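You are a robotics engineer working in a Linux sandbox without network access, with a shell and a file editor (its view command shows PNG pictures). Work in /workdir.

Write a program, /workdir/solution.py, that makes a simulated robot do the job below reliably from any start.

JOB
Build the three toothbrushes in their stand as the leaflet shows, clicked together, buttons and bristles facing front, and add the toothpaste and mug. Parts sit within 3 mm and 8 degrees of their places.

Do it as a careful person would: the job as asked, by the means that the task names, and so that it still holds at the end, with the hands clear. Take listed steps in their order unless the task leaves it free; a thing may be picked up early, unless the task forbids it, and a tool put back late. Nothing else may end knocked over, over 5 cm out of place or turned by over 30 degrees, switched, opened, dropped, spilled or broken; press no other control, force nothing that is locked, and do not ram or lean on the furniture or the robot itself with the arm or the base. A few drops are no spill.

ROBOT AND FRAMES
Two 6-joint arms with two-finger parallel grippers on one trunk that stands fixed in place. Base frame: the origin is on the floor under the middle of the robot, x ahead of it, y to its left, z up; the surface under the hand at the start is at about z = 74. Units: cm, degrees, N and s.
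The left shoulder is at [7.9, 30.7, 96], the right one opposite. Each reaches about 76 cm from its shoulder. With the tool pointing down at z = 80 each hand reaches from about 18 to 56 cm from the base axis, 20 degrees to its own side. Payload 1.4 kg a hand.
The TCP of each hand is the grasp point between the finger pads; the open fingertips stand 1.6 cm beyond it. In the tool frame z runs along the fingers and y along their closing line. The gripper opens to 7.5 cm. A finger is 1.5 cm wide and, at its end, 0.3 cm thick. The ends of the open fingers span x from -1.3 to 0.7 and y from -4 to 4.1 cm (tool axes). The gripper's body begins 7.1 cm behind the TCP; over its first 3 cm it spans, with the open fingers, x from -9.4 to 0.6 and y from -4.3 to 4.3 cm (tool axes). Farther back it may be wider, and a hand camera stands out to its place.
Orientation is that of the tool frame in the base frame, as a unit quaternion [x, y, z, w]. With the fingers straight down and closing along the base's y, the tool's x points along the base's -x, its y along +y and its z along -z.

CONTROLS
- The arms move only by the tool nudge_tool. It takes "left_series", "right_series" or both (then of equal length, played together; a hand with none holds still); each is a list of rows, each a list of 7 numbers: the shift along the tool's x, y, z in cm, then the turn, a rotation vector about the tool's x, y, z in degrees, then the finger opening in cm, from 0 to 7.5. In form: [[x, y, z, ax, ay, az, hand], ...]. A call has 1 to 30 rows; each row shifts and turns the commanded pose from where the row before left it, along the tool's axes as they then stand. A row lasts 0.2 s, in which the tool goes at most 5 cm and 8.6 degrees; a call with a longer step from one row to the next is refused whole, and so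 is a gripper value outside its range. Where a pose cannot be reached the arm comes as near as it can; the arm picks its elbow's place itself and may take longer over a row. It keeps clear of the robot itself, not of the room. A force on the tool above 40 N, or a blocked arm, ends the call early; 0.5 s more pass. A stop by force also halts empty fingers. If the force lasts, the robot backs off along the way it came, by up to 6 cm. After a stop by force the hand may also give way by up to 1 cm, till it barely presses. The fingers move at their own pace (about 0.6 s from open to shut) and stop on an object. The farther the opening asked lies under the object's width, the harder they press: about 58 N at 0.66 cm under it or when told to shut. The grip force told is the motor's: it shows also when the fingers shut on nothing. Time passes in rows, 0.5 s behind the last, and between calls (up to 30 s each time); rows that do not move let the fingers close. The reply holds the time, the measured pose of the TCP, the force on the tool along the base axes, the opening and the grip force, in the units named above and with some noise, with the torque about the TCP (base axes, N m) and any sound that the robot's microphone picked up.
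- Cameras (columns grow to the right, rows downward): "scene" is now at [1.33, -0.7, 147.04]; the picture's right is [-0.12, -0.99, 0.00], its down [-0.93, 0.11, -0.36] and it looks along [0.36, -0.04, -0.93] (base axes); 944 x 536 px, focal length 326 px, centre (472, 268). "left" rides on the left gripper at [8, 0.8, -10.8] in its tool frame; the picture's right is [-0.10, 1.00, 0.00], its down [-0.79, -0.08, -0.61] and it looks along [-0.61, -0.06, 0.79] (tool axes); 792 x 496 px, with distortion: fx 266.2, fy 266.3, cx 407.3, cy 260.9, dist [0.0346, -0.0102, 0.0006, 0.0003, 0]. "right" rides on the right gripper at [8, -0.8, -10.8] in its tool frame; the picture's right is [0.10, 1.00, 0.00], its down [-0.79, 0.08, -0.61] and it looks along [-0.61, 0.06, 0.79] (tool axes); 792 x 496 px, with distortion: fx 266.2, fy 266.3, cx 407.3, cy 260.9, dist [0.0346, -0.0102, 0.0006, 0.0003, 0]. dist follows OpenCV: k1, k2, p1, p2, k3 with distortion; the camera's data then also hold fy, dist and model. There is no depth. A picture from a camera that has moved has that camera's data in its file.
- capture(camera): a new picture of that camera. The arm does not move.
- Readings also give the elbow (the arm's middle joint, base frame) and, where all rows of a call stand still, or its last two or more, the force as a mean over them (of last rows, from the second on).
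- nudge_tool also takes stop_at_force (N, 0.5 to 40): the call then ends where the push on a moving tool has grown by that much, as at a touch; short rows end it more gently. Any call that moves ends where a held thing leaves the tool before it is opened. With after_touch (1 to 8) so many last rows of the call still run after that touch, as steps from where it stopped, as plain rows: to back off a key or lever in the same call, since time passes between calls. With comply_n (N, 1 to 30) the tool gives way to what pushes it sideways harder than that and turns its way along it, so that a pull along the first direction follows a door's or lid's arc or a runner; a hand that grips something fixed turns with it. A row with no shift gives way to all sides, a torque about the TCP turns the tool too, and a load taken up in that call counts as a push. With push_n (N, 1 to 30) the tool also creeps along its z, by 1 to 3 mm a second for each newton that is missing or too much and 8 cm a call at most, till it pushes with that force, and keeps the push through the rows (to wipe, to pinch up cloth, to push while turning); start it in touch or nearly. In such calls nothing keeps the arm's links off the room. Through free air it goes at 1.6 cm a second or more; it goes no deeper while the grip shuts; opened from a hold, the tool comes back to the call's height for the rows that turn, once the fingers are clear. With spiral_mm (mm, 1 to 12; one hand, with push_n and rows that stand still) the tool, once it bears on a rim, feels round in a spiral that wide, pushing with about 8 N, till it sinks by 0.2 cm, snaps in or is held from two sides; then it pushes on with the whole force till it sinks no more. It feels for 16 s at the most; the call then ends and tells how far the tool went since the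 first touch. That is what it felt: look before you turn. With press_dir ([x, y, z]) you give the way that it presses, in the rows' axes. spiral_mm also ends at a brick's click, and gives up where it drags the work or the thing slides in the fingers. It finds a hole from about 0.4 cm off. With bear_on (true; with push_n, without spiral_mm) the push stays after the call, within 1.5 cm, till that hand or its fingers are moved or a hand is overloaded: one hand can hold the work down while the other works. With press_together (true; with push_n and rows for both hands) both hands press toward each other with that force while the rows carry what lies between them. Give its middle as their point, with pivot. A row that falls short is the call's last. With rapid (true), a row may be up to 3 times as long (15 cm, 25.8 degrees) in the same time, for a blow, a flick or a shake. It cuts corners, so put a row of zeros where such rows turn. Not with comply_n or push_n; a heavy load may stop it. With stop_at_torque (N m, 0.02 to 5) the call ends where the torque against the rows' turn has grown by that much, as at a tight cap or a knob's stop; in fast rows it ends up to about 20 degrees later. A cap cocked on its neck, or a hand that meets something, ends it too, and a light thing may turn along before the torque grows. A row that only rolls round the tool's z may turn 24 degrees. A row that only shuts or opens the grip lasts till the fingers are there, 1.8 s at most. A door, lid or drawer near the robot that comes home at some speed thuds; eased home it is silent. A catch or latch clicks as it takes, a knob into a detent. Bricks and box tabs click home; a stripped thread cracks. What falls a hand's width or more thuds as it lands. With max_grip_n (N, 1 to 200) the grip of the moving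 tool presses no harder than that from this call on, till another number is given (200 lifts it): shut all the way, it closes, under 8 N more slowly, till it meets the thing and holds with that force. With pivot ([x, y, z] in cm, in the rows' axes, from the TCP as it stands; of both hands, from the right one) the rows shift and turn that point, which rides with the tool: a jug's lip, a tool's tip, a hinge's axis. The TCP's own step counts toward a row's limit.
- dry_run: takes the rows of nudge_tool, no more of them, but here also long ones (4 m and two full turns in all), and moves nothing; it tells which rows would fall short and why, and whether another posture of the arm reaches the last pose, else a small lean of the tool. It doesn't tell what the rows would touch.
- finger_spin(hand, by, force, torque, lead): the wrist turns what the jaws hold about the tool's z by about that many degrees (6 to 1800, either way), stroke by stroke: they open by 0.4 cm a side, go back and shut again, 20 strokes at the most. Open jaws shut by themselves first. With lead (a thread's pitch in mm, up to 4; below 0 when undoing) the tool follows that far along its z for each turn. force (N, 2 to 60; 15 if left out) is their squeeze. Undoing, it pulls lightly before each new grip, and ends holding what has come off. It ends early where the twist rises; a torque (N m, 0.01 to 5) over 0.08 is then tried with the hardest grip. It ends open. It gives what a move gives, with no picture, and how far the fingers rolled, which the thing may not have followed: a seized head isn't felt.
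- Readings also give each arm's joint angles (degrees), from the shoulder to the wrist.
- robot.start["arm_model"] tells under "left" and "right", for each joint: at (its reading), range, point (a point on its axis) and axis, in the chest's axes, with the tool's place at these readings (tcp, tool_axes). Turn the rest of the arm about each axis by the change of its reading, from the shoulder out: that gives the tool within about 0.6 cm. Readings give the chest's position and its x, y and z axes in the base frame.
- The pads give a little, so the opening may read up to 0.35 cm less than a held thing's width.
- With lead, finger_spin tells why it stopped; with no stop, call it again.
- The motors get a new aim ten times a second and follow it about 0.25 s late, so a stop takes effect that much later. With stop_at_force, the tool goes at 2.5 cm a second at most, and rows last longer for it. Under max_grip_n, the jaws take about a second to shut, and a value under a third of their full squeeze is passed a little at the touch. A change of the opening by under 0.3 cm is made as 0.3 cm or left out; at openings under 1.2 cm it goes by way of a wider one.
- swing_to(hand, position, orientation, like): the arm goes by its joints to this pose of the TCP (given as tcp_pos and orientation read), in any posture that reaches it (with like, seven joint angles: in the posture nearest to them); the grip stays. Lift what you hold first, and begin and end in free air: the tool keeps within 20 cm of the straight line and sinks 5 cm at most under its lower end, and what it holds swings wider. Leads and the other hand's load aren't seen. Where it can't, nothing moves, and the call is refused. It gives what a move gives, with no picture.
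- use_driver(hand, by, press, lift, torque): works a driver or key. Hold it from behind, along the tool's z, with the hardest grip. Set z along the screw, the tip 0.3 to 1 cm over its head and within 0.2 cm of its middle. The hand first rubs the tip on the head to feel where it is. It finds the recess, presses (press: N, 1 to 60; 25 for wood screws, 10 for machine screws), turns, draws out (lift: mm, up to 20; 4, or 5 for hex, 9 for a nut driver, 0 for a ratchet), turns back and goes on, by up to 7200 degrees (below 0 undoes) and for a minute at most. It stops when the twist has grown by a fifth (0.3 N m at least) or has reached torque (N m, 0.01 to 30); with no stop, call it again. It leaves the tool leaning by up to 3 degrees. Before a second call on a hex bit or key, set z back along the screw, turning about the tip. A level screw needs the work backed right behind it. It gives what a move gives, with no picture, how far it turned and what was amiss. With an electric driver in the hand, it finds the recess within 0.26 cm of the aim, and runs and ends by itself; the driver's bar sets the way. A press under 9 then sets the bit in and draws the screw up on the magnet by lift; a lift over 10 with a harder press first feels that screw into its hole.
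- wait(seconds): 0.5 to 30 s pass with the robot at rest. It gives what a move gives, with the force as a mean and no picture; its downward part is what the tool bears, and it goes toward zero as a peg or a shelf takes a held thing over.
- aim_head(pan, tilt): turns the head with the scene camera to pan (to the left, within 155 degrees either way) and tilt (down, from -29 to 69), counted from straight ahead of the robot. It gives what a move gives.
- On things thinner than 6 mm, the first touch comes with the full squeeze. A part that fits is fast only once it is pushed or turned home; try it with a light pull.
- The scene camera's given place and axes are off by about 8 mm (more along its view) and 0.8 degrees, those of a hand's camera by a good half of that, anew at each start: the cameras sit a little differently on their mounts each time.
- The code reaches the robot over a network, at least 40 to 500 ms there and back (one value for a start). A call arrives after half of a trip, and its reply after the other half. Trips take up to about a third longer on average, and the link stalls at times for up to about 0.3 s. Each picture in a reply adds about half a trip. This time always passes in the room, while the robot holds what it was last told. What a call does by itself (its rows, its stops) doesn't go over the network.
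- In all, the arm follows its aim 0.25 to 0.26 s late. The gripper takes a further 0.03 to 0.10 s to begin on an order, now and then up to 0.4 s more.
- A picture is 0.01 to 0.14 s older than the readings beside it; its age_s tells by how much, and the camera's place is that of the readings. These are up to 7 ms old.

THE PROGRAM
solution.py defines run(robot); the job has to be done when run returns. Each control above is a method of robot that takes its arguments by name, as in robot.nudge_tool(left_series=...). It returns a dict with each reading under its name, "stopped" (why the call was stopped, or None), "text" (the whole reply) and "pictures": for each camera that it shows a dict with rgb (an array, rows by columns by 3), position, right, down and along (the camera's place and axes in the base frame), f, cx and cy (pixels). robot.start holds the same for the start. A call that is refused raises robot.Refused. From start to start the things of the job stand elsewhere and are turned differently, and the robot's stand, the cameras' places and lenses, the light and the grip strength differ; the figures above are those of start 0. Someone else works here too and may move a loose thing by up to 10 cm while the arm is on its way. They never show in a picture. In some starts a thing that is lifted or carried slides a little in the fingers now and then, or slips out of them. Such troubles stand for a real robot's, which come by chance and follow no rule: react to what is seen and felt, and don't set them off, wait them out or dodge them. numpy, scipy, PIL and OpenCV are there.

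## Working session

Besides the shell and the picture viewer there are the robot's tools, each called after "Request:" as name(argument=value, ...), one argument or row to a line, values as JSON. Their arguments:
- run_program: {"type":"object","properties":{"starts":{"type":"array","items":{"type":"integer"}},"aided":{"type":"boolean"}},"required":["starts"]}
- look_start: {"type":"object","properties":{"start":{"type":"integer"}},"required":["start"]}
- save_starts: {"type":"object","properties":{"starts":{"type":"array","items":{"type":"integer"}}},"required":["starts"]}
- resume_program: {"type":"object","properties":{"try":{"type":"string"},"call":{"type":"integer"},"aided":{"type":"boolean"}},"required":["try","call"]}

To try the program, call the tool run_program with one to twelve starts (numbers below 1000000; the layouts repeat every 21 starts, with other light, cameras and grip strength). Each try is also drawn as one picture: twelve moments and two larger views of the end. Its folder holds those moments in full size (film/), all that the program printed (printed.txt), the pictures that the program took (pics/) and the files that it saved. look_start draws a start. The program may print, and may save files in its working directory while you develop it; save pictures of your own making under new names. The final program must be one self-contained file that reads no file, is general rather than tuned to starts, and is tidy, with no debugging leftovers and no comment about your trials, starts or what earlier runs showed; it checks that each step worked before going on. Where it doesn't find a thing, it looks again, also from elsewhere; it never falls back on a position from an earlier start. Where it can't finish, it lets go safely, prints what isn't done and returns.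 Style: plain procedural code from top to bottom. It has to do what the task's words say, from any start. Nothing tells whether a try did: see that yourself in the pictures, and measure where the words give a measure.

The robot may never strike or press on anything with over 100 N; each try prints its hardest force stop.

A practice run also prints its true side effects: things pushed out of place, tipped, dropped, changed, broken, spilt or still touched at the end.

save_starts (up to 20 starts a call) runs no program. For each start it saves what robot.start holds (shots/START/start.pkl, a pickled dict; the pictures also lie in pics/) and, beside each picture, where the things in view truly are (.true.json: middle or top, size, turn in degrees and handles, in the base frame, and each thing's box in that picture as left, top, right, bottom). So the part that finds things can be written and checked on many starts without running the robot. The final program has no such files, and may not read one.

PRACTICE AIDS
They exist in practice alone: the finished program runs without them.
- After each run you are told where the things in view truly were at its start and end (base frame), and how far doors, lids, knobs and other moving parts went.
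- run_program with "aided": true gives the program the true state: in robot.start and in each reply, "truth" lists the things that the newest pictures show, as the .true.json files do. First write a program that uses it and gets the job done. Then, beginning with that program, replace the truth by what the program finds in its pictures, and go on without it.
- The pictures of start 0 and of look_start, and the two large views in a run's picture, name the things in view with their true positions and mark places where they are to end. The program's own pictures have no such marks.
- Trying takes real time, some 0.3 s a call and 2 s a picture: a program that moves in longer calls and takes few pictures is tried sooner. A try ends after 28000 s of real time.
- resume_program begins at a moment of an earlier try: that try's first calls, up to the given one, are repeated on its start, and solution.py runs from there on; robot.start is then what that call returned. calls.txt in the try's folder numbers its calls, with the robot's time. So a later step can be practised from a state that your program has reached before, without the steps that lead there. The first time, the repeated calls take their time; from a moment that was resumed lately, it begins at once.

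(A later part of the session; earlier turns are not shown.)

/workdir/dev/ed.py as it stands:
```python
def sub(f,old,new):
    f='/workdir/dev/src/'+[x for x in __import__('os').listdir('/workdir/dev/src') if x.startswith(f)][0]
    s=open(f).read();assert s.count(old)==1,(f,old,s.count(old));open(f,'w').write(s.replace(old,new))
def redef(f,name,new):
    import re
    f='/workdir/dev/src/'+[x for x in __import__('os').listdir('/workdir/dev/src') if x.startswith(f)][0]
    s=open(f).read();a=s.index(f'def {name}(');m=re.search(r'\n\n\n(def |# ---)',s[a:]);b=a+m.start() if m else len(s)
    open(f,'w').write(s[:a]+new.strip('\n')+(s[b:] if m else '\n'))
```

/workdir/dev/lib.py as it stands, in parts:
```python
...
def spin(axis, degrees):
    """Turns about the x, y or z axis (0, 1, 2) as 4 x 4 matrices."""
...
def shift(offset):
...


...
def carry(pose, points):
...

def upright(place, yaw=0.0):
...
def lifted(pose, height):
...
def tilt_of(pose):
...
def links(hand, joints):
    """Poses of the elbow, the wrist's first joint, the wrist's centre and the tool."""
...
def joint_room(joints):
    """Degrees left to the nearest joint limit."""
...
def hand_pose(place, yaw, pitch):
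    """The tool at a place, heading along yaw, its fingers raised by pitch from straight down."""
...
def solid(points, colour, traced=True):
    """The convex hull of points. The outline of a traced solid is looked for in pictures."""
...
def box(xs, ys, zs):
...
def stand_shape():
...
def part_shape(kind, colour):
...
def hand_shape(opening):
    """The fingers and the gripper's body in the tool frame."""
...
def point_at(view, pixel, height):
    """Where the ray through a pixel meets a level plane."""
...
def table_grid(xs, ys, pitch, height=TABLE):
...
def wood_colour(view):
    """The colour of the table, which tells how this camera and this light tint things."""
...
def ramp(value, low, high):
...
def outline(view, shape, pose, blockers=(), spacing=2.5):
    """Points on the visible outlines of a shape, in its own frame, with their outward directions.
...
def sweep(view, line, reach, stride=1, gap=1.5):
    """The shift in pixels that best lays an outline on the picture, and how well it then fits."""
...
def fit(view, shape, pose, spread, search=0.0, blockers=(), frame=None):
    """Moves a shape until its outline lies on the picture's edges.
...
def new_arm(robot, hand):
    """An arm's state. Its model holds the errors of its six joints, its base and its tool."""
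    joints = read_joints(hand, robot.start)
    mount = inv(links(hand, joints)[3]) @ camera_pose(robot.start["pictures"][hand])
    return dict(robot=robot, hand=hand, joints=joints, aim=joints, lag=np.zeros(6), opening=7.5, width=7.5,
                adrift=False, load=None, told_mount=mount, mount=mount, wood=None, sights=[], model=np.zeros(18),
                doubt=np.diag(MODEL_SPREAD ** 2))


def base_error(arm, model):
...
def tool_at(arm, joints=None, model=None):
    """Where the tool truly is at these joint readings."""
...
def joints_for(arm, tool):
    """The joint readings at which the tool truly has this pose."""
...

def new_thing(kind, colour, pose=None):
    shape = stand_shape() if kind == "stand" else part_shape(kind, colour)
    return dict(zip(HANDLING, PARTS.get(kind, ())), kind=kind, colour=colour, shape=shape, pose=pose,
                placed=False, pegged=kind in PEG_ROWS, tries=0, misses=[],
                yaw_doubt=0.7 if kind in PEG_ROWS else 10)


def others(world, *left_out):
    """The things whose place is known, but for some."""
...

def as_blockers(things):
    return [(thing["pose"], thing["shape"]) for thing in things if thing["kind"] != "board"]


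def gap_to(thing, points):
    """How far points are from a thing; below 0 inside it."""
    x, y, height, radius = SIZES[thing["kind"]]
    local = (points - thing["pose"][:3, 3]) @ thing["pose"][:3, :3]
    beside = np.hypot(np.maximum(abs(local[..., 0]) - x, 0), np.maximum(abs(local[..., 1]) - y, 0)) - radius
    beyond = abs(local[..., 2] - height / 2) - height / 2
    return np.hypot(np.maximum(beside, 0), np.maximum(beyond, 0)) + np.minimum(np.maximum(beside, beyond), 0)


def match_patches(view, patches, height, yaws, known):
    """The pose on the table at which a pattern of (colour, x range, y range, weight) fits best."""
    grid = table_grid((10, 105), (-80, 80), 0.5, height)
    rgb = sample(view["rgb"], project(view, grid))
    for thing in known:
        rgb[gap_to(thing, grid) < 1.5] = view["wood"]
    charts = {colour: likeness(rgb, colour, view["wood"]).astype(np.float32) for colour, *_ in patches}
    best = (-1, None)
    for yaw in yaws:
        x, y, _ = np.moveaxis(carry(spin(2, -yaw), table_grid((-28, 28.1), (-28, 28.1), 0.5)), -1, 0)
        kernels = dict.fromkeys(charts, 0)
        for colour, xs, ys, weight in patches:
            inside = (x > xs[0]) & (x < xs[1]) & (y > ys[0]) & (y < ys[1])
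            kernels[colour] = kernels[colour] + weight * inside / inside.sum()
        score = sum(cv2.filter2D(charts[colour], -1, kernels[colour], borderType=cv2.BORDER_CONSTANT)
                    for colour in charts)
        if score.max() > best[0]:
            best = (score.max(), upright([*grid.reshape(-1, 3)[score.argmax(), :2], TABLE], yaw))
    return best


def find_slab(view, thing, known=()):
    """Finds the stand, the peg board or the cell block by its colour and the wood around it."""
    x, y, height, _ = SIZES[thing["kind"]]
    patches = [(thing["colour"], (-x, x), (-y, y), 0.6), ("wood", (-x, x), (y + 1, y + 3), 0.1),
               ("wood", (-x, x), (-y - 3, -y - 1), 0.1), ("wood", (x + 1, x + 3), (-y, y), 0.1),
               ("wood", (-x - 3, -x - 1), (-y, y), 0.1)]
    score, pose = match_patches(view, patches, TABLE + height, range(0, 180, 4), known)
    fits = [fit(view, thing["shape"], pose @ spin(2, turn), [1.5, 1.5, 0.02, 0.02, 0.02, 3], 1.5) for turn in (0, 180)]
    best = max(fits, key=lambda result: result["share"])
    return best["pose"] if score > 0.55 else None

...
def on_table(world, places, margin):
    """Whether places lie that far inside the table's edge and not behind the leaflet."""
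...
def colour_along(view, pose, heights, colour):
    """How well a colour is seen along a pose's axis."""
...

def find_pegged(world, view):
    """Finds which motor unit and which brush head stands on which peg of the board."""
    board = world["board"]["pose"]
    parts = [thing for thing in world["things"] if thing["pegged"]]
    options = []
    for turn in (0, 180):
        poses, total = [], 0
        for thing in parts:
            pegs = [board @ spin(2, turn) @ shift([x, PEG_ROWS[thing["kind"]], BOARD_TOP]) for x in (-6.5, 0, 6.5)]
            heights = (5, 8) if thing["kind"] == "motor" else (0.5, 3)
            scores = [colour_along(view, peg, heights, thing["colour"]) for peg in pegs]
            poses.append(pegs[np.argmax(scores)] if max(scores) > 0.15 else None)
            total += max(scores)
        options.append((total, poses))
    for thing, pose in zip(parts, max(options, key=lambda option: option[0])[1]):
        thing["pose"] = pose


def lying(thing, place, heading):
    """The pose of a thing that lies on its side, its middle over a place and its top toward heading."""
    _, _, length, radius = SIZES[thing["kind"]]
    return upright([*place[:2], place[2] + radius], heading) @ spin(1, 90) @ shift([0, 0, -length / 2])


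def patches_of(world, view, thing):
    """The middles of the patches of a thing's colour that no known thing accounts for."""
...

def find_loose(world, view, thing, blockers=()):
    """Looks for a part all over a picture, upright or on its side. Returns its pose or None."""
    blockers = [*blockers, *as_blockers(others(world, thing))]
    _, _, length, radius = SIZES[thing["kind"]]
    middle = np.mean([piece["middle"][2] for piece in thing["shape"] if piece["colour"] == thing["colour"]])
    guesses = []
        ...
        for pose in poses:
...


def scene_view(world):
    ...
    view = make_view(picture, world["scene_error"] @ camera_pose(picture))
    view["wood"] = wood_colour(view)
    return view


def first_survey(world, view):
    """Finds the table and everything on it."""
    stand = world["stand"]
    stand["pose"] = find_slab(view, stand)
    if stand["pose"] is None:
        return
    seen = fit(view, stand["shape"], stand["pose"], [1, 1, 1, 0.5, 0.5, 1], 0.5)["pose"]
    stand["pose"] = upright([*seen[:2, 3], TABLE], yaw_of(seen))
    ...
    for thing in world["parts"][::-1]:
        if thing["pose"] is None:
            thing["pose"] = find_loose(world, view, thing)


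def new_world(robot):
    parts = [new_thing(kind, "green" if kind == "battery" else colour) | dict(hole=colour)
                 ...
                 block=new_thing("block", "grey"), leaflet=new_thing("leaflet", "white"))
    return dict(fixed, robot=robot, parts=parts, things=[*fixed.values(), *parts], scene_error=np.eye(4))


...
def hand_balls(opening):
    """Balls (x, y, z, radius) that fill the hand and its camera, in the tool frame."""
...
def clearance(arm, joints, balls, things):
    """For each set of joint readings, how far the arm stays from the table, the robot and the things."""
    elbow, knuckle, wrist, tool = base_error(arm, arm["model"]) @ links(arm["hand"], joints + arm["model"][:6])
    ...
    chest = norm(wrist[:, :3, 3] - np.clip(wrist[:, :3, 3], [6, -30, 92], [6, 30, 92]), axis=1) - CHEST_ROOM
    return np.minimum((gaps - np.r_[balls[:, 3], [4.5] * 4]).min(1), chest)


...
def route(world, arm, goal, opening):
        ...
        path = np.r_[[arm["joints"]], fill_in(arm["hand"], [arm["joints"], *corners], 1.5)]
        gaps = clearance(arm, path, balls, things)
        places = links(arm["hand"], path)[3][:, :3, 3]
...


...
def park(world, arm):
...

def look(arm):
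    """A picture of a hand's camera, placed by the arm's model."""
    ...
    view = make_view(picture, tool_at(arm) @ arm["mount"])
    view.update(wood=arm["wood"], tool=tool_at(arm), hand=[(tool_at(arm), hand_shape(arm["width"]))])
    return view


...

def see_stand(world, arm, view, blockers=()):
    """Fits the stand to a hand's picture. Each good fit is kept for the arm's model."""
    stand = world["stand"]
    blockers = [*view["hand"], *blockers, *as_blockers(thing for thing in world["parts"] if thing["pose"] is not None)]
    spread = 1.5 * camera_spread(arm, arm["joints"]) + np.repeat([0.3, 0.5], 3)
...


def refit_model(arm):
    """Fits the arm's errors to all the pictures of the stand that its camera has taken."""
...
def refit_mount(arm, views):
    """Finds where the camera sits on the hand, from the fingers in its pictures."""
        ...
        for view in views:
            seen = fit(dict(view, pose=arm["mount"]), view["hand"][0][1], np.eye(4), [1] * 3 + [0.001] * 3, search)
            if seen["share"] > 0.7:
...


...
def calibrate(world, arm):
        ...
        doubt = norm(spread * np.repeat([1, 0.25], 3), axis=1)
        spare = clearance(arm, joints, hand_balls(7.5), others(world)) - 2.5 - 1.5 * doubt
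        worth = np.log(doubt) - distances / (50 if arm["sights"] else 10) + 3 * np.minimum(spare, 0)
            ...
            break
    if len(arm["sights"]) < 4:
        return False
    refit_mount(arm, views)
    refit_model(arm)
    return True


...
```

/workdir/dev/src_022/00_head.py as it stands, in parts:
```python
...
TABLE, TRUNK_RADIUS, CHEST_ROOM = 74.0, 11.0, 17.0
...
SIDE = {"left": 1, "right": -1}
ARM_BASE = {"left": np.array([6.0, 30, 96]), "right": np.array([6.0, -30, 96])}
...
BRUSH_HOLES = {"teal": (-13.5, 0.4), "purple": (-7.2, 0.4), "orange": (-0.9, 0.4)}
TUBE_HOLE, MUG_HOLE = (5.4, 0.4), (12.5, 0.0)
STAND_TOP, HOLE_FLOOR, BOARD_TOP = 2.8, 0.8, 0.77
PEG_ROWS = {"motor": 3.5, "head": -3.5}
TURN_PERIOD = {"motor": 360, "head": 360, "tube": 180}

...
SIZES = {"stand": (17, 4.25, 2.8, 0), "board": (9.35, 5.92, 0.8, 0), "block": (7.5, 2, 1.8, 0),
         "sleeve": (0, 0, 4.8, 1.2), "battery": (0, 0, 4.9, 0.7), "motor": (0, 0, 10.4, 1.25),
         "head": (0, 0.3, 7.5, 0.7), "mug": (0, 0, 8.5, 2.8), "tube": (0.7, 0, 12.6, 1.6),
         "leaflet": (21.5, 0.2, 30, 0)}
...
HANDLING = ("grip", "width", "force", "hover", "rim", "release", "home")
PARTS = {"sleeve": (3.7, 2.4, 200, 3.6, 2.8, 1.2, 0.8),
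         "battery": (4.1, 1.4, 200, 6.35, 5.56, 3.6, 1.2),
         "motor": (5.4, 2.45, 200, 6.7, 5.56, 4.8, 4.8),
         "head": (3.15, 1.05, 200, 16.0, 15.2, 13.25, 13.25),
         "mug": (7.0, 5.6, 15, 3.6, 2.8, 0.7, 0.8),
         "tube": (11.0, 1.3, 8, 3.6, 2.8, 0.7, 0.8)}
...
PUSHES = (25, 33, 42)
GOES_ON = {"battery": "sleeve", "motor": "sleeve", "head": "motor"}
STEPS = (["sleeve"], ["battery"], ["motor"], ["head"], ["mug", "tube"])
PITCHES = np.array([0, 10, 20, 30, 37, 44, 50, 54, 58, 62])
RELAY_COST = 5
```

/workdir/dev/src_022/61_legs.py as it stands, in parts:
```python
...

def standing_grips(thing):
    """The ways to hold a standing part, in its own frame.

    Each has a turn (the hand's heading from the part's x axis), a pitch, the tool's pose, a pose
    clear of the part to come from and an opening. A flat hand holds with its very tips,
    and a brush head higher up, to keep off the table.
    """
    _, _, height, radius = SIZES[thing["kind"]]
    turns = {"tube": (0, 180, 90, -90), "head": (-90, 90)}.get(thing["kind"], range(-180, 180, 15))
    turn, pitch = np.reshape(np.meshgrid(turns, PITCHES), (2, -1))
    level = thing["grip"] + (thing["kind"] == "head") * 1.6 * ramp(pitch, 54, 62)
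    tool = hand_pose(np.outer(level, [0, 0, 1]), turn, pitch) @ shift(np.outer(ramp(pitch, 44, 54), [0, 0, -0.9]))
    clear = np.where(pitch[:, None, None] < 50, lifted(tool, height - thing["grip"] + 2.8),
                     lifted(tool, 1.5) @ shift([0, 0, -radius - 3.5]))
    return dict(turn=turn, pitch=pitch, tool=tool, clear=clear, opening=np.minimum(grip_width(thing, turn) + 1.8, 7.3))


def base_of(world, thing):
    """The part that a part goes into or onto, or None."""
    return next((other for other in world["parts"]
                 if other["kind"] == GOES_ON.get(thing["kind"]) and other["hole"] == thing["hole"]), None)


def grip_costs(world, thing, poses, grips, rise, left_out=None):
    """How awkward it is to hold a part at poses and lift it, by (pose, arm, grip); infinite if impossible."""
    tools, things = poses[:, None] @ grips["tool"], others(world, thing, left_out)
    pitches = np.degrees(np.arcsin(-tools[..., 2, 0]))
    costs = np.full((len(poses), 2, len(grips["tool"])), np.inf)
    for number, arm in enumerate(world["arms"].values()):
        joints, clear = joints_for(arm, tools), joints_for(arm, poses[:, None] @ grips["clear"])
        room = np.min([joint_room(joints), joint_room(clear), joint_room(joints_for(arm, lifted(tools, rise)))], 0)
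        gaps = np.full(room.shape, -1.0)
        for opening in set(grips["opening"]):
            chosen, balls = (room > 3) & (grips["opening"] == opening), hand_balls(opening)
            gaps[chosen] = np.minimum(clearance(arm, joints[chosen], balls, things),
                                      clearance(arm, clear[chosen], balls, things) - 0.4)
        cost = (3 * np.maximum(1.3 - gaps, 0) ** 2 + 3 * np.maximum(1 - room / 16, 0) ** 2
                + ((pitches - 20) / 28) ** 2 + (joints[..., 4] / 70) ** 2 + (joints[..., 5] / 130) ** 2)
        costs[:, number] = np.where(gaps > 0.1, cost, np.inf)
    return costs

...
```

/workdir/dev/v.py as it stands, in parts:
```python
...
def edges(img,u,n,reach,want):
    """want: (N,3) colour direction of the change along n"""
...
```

```bash
cd /workdir/dev; cat > e5.py <<'E'
from ed import *
import re,glob
# ---- head
sub('00','''PEG_ROWS = {"motor": 3.5, "head": -3.5}
''','''PEG_ROWS, PEG_PITCH = {"motor": 3.5, "head": -3.5}, 6.5
PEG_SIZES = {"motor": (0, 0, 1.65, 0.9), "head": (0, 0, 2.6, 0.25)}
SLABS = ("stand", "board", "block")
''')
s=open('src/00_head.py').read()
s=s[:s.index('FEELS = ')]+'''GOES_ON = {"battery": "sleeve", "motor": "sleeve", "head": "motor"}
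STEPS = (["sleeve"], ["battery"], ["motor"], ["head"], ["mug", "tube"])

# Grips: the hand's pitch against a part's axis, and the heights at which a fallen part may be held.
PITCHES = (0, 10, 20, 30, 37, 44, 50, 54, 58, 62)
FALLEN_PITCHES = (52, 57, 62, 75, 90, 105, 120)
FALLEN_GRIPS = {"sleeve": (1.5, 2.5, 3.4), "battery": (1.5, 2.6, 3.6), "motor": (2, 3.5, 5, 6.5),
                "head": (1.2, 2.1, 3), "mug": (2.5, 4.5, 6.5), "tube": (1.5, 4, 5.5)}
LIFT, RELAY_COST = 3.0, 5

# Where a part is tried over its seat, round by round (along the hand's heading and across it),
# and the pushes that follow each other until it clicks.
FEELS = 0.17 * np.array([[(0, 0), (-1, 0), (1, 0), (-0.3, 0.9), (-0.3, -0.9)],
                         [(0, 0), (-2, 0), (2, 0), (-1.3, 1), (-1.3, -1)],
                         [(-0.5, 0), (-3, 0), (0.7, 1.1), (0.7, -1.1), (-2.3, 0)]]) - [0.09, 0]
PUSHES = (25, 33, 42)

# A part is given up after so many steps of work on it, or so many that led nowhere.
MOST_TRIES, MOST_STALLS = 30, 4
'''
open('src/00_head.py','w').write(s)

# ---- scene
redef('50','new_thing','''
def new_thing(kind, colour):
    """A thing's state. A rough pose is good enough to keep clear of the part, but not to grip it."""
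    shape = stand_shape() if kind == "stand" else part_shape(kind, colour)
    return dict(zip(HANDLING, PARTS.get(kind, ())), kind=kind, colour=colour, shape=shape, pose=None, rough=False,
                yaw_doubt=0.7 if kind in PEG_ROWS else 180, pegged=kind in PEG_ROWS, placed=False,
                tries=0, stalls=0, misses=[])
''')
redef('50','as_blockers','''
def in_the_way(world, view, *left_out):
    """What may hide a thing in a picture, as a list of (pose, shape)."""
    return view["robot"] + [(thing["pose"], thing["shape"]) for thing in others(world, world["board"], *left_out)]


def box_gap(local, x, y, height, radius):
    beside = np.hypot(np.maximum(abs(local[..., 0]) - x, 0), np.maximum(abs(local[..., 1]) - y, 0)) - radius
    beyond = abs(local[..., 2] - height / 2) - height / 2
    return np.hypot(np.maximum(beside, 0), np.maximum(beyond, 0)) + np.minimum(np.maximum(beside, beyond), 0)
''')
redef('50','gap_to','''
def gap_to(thing, points):
    """How far points are from a thing; below 0 inside it."""
    local = (points - thing["pose"][:3, 3]) @ thing["pose"][:3, :3]
    gaps = box_gap(local, *SIZES[thing["kind"]])
    if thing["kind"] == "board":
        local[..., 0] = abs(abs(local[..., 0]) - PEG_PITCH / 2) - PEG_PITCH / 2
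        for kind, row in PEG_ROWS.items():
            gaps = np.minimum(gaps, box_gap(local - [0, row, 0], *PEG_SIZES[kind]))
    return gaps


def middle_of(thing, pose=None):
    return carry(thing["pose"] if pose is None else pose, [[0, 0, SIZES[thing["kind"]][2] / 2]])[0]


def fallen(thing):
    return tilt_of(thing["pose"]) > 12


def base_of(world, thing):
    """The part that a part goes into or onto, or None."""
    return next((other for other in world["parts"]
                 if other["kind"] == GOES_ON.get(thing["kind"]) and other["hole"] == thing["hole"]), None)


def seat_of(world, thing):
    """The pose in which a part is to end."""
    hole = {"mug": MUG_HOLE, "tube": TUBE_HOLE}.get(thing["kind"]) or BRUSH_HOLES[thing["hole"]]
    return world["stand"]["pose"] @ shift([*hole, thing["home"]])


def at_seat(world, thing):
    """Whether a part stands in or on its seat, whichever way it is turned."""
    offset = (thing["pose"] - seat_of(world, thing))[:3, 3]
    return not fallen(thing) and norm(offset[:2]) < 0.9 and abs(offset[2]) < 1


def floors_at(world, thing, place):
    """The heights over the table on which a part may rest at a place."""
    floors = [0] + [SIZES[kind][2] for kind in SLABS
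                    if world[kind]["pose"] is not None and gap_to(world[kind], [*place[:2], TABLE + 0.4]) < 1]
    return floors + [thing["home"]] * int(norm(place[:2] - seat_of(world, thing)[:2, 3]) < 2)
''')
redef('50','find_pegged','''
def pegs_of(board, kind):
    return board @ shift([[x, PEG_ROWS[kind], BOARD_TOP] for x in (-PEG_PITCH, 0, PEG_PITCH)])


def find_pegged(world, view):
    """Finds which way round the board lies, and which motor unit and which brush head stands on which peg."""
    parts = [thing for thing in world["parts"] if thing["pegged"]]
    options = []
    for board in world["board"]["pose"] @ spin(2, [0, 180]):
        poses, total = [], 0
        for thing in parts:
            pegs, heights = pegs_of(board, thing["kind"]), (5, 8) if thing["kind"] == "motor" else (0.5, 3)
            scores = [colour_along(view, peg, heights, thing["colour"]) for peg in pegs]
            poses.append(pegs[np.argmax(scores)] if max(scores) > 0.15 else None)
            total += max(scores)
        options.append((total, board, poses))
    _, world["board"]["pose"], poses = max(options, key=lambda option: option[0])
    for thing, pose in zip(parts, poses):
        thing["pose"] = pose
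''')
redef('50','lying','''
def lying(thing, place, heading):
    """The pose of a thing that lies on its front, its middle over a place and its top toward heading."""
    _, _, length, radius = SIZES[thing["kind"]]
    return upright(place + np.array([0, 0, radius]), heading) @ spin(1, 90) @ spin(2, 90) @ shift([0, 0, -length / 2])
''')
redef('50','find_loose','''
def guess_poses(world, view, thing):
    """The poses, upright or on its side, that a part may have where a picture shows its colour; the best first."""
    blockers, guesses = in_the_way(world, view, thing), []
    _, _, length, radius = SIZES[thing["kind"]]
    middle = np.mean([piece["middle"][2] for piece in thing["shape"] if piece["colour"] == thing["colour"]])
    yaws = np.arange(0, TURN_PERIOD.get(thing["kind"], 1), 30)
    for pixel in patches_of(world, view, thing):
        for floor in {0, thing["home"], *(SIZES[kind][2] for kind in SLABS)}:
            foot, side = (point_at(view, pixel, TABLE + floor + height) - [0, 0, height] for height in (middle, radius))
            poses = list(upright(foot, yaws)) * (floor in floors_at(world, thing, foot))
            if floor in floors_at(world, thing, side):
                poses += list(lying(thing, side, np.arange(0, 360, 20)) @ shift([0, 0, length / 2 - middle]))
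            reach = int(1.5 * view["focal"][0] / norm(side - view["pose"][:3, 3])) + 1
            for pose in poses:
                line = outline(view, thing["shape"], pose, blockers, 1.5)
                if len(line["points"]) >= 8 and on_table(world, middle_of(thing, pose), -1.5):
                    score = sweep(view, line, reach, 1 + reach // 8, 1 + reach / 12)[1]
                    guesses.append((score * min(1, len(line["points"]) / 25) ** 0.5 + 0.08 * (tilt_of(pose) < 1), pose))
    return [pose for score, pose in sorted(guesses, key=lambda guess: -guess[0]) if score > 0.3]


def find_loose(world, view, thing):
    """Looks for a part all over a picture. Returns its pose or None."""
    for pose in guess_poses(world, view, thing)[:1]:
        return fit(view, thing["shape"], pose, [1.5, 1.5, 0.02, 0.02, 0.02, 10], 1.5, in_the_way(world, view, thing),
                   shift(middle_of(thing, pose)))["pose"]
    return None


def arm_shape(arm):
    """A generous hull of an arm, as a blocker of the head's view."""
    elbow, knuckle, wrist, _ = base_error(arm, arm["model"]) @ links(arm["hand"], arm["joints"] + arm["model"][:6])
    cube, tool = box(*[(-5, 5)] * 3), tool_at(arm)
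    spots = [ARM_BASE[arm["hand"]], elbow[:3, 3], knuckle[:3, 3], wrist[:3, 3], carry(tool, [[-4.4, 0, -10]])[0]]
    hulls = [np.r_[start + cube, end + cube] for start, end in zip(spots, spots[1:])]
    hulls.append(carry(tool, np.r_[box((-2, 2), (-5, 5), (2.5,)), box((-10, 12), (-6, 6), (-14, -7))]))
    return np.eye(4), [solid(points, None, False) for points in hulls]
''')
sub('50','''    view["wood"] = wood_colour(view)
    return view''','''    return dict(view, wood=wood_colour(view), robot=[arm_shape(arm) for arm in world["arms"]])''')
sub('50','"""Finds the table and everything on it."""','"""Finds the table and everything on it. Returns whether the stand is there."""')
sub('50','''    if stand["pose"] is None:
        return
''','''    if stand["pose"] is None:
        return False
''')
sub('50','''        if thing["pose"] is None:
            thing["pose"] = find_loose(world, view, thing)
''','''        if thing["pose"] is None:
            thing.update(pose=find_loose(world, view, thing), pegged=False, yaw_doubt=180)
            thing["rough"] = thing["pose"] is None or fallen(thing) or thing["pose"][2, 3] > TABLE + 0.4
    return True
''')
sub('50','''    return dict(fixed, robot=robot, parts=parts, things=[*fixed.values(), *parts], scene_error=np.eye(4))''',
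'''    return dict(fixed, robot=robot, arms=[new_arm(robot, hand) for hand in SIDE], parts=parts,
                things=[*fixed.values(), *parts], scene_error=np.eye(4))''')

# ---- plan
sub('60','''"""For each set of joint readings, how far the arm stays from the table, the robot and the things."""''',
'''"""For each set of joint readings, how far each ball and the arm stay from the table, the robot and the things."""''')
sub('60','''    return np.minimum((gaps - np.r_[balls[:, 3], [4.5] * 4]).min(1), chest)''','''    return np.c_[gaps - np.r_[balls[:, 3], [4.5] * 4], chest]''')
sub('60','''gaps = clearance(arm, path, balls, things)''','''gaps = clearance(arm, path, balls, things).min(1)''')
sub('70','''clearance(arm, joints, hand_balls(7.5), others(world)) - 2.5''','''clearance(arm, joints, hand_balls(7.5), others(world)).min(1) - 2.5''')
open('src/61_legs.py','w').write('''def standing_grips(thing):
    """The ways to hold a standing part, in its own frame.

    Each has the tool's pose, a pose clear of the part to come from, the part's width between the
    fingers, an opening and a cost. A flat hand holds with its very tips, and a brush head higher
    up, to keep off the table. The tube is better held by its faces than by its edges.
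    """
    _, _, height, radius = SIZES[thing["kind"]]
    turns = {"tube": (0, 180, 90, -90), "head": (-90, 90)}.get(thing["kind"], range(-180, 180, 15))
    turn, pitch = np.reshape(np.meshgrid(turns, PITCHES), (2, -1))
    level = thing["grip"] + (thing["kind"] == "head") * 1.6 * ramp(pitch, 54, 62)
    tool = hand_pose(np.outer(level, [0, 0, 1]), turn, pitch) @ shift(np.outer(ramp(pitch, 44, 54), [0, 0, -0.9]))
    clear = np.where(pitch[:, None, None] < 50, lifted(tool, height - thing["grip"] + 2.8),
                     lifted(tool, 1.5) @ shift([0, 0, -radius - 3.5]))
    by_edges = (thing["kind"] == "tube") & (abs(turn) == 90)
    width = thing["width"] + 3.2 * by_edges
    return dict(tool=tool, clear=clear, width=width, opening=np.minimum(width + 1.8, 7.3), cost=2.0 * by_edges)


def underside(thing):
    """The direction in a fallen part's own frame, as a turn about its axis, that points down."""
    return np.degrees(np.arctan2(-thing["pose"][2, 1], -thing["pose"][2, 0]))


def fallen_grips(thing):
    """The ways to hold a part that lies on its side, with the fingertips just over what it lies on.

    The low pitches are the ones that can stand it up. A short part may also be held by its ends.
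    """
    _, _, length, radius = SIZES[thing["kind"]]
    choices = [(level, pitch, roll, spare) for level in FALLEN_GRIPS[thing["kind"]] for pitch in FALLEN_PITCHES
               for roll in (0, 180) for spare in (1, 2)]
    choices += [(length / 2, 90, roll, 1.6) for roll in (90, -90) if length < 5.5]
    level, pitch, roll, spare = np.transpose(choices)
    tool = hand_pose(np.outer(level, [0, 0, 1]), 0, pitch) @ spin(2, roll)
    tip_depth = 1.6 * tool[:, 0, 2] + np.maximum(0.35 * tool[:, 0, 0], -0.79 * tool[:, 0, 0])
    back = np.clip((tip_depth - radius + 0.25) / tool[:, 0, 2], 0, 1.5)
    tool = spin(2, underside(thing)) @ tool @ shift(np.outer(back, [0, 0, -1]))
    by_ends = abs(roll) == 90
    width = np.where(by_ends, length, 2 * radius - 0.2 * (thing["kind"] == "head"))
    return dict(tool=tool, clear=tool @ shift([0, 0, -radius - 4]), width=width, opening=np.minimum(width + spare, 7.3),
                cost=((level - 0.45 * length) / 3) ** 2 + 0.5 * (2 - spare) + 2.0 * by_ends)


def grip_costs(world, thing, poses, grips, rise, left_out=None):
    """How awkward it is to hold a part at poses and lift it, by (pose, arm, grip); infinite if impossible.

    What counts: nearness to things and to the joints' ends, a view that another part blocks,
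    and likeness to a try that has failed.
    """
    if len(poses) > 100:
        return np.concatenate([grip_costs(world, thing, some, grips, rise) for some in np.array_split(poses, 16)])
    tools, things = poses[:, None] @ grips["tool"], others(world, thing, left_out)
    pitches = np.degrees(np.arcsin(np.clip(-tools[..., 2, 0], -1, 1)))
    targets = (tools + poses[:, None])[..., :3, 3] / 2
    costs = np.full((len(poses), len(world["arms"]), len(grips["tool"])), np.inf)
    for number, arm in enumerate(world["arms"]):
        joints, clear = joints_for(arm, tools), joints_for(arm, poses[:, None] @ grips["clear"])
        room = np.min([joint_room(joints), joint_room(clear), joint_room(joints_for(arm, lifted(tools, rise)))], 0)
        gaps = np.full(room.shape, -1.0)
        for opening in set(grips["opening"]):
            chosen, balls = (room > 3) & (grips["opening"] == opening), hand_balls(opening)
            near = np.minimum(clearance(arm, joints[chosen], balls, things),
                              clearance(arm, clear[chosen], balls, things) - 0.4)
            near[:, np.flatnonzero(balls[:, 2] > 0)] *= 2.5
            gaps[chosen] = near.min(1)
        rays = np.linspace((tools @ arm["mount"])[..., :3, 3], targets, 9)[:-1]
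        sight = np.min([gap_to(other, rays).min(0) for other in things if other["kind"] != "board"], axis=0)
        cost = (3 * np.maximum(1.3 - gaps, 0) ** 2 + 3 * np.maximum(1 - room / 16, 0) ** 2 + 2.5 * ramp(sight, 1, -0.3)
                + ((pitches - 20) / 28) ** 2 + (joints[..., 4] / 70) ** 2 + (joints[..., 5] / 130) ** 2)
        for hand, tool in thing["misses"]:
            unlike = (norm(((tools - tool) * [2, 2, 2, 0.25])[..., :3, :], axis=(-2, -1))) ** 2
            cost += 3 * np.exp(-unlike) * (hand == arm["hand"])
        costs[:, number] = np.where((gaps > 0.1) & arm["ready"], cost, np.inf)
    return costs


def free_spots(world, thing, on_side):
    """Poses in which a part can be set down on the table, well away from everything."""
    _, _, length, radius = SIZES[thing["kind"]]
    places = table_grid((26, 63), (-48, 49), 6.0).reshape(-1, 3)
    gaps = np.min([gap_to(other, places + [0, 0, 0.5]) for other in others(world, thing)], axis=0)
    places = places[on_table(world, places, 6 + 4 * on_side) & (gaps > 3.5 + (length / 2 if on_side else radius))]
    if on_side:
        return (lying(thing, places[:, None], np.arange(0, 360, 15)) @ spin(2, -90 - underside(thing))).reshape(-1, 4, 4)
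    return upright(places[:, None], np.arange(0, 360, 15)).reshape(-1, 4, 4)


def spot_costs(world, thing, spots, grips):
    """The costs of the grips at spots on the table, the nearer spots being better."""
    ways = norm(spots[:, :2, 3] - thing["pose"][:2, 3], axis=1)
    return grip_costs(world, thing, spots, grips, LIFT) + ways[:, None, None] / 60


def take_costs(world, thing, grips):
    base = base_of(world, thing) if at_seat(world, thing) else None
    return grip_costs(world, thing, thing["pose"][None], grips, LIFT, base)[0] + grips["cost"]


def seat_costs(world, thing, grips):
    """The turns that a part may have in its seat, and the costs of the grips there."""
    spins = spin(2, np.arange(0, 360, TURN_PERIOD.get(thing["kind"], 15)))
    goals = lifted(seat_of(world, thing), thing["release"] - thing["home"]) @ spins
    return spins, grip_costs(world, thing, goals, grips, thing["hover"] + 0.8 - thing["release"], base_of(world, thing))


def cheapest(world, total, grips):
    """The leg with the least of costs given by (goal, arm, grip), or None."""
    if not np.isfinite(total).any():
        return None
    goal, arm, grip = np.unravel_index(total.argmin(), total.shape)
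    return dict({name: values[grip] for name, values in grips.items()}, arm=world["arms"][arm], goal=goal, cost=total.min())


def plan_leg(world, thing):
    """The next carry of a part, or None if there is no way.

    A standing part goes to its seat and a fallen one to a spot where it can stand; where no single
    grip does that well, it is first set down somewhere else.
    """
    if fallen(thing):
        grips, goals = fallen_grips(thing), free_spots(world, thing, False)
        put = spot_costs(world, thing, goals, grips)
    else:
        grips = standing_grips(thing)
        goals, put = seat_costs(world, thing, grips)
    take, onward, direct = take_costs(world, thing, grips), put.min(0, initial=np.inf), len(goals)
    if (take + onward).min() > take.min() + onward.min() + RELAY_COST:
        spots = free_spots(world, thing, fallen(thing))
        rest = spot_costs(world, thing, spots, grips)
        for _ in range(2):
            stay = (rest + onward + grips["cost"]).min((1, 2), keepdims=True) + RELAY_COST
            onward = np.minimum(onward, (rest + stay).min(0, initial=np.inf))
        goals, put = np.r_[goals, spots], np.r_[put, rest + stay]
    leg = cheapest(world, take + put, grips)
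    return leg and dict(leg, to_seat=leg["goal"] < direct and not fallen(thing), goal=goals[leg["goal"]])


def best_order(world, parts):
    """The cost and the order in which standing parts are least in each other's way."""
    options = [(np.inf if parts else 0, [])]
    for thing in parts:
        grips = standing_grips(thing)
        take, put = take_costs(world, thing, grips), seat_costs(world, thing, grips)[1]
        cost = min((take + put).min(), take.min() + put.min() + 1.5 * RELAY_COST, 100)
        pose, thing["pose"] = thing["pose"], seat_of(world, thing)
        later, order = best_order(world, [other for other in parts if other is not thing])
        thing["pose"] = pose
        options.append((cost + later, [thing, *order]))
    return min(options, key=lambda option: option[0])
''')

# ---- sight
sub('40','adrift=False, load=None,','adrift=False, ready=False, load=None,')
sub('70','hand=[(tool_at(arm), hand_shape(arm["width"]))])','robot=[(tool_at(arm), hand_shape(arm["width"]))])')
sub('70','def see_stand(world, arm, view, blockers=()):','def see_stand(world, arm, view):')
sub('70','''    blockers = [*view["hand"], *blockers, *as_blockers(thing for thing in world["parts"] if thing["pose"] is not None)]''',
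'''    blockers = in_the_way(world, view, stand, world["block"], world["leaflet"])''')
sub('70','view["hand"][0][1]','view["robot"][0][1]')
sub('70','''def look(arm):''','''def make_room(world, arm):
    for other in world["arms"]:
        if other is not arm:
            park(world, other)


def look(arm):''')
sub('70','''    if len(arm["sights"]) < 4:
        return False
    refit_mount(arm, views)
    refit_model(arm)
    return True''','''    if len(arm["sights"]) >= 4:
        refit_mount(arm, views)
        refit_model(arm)
        arm["ready"] = True''')
E
python3 e5.py
```

```text
(no output)
```

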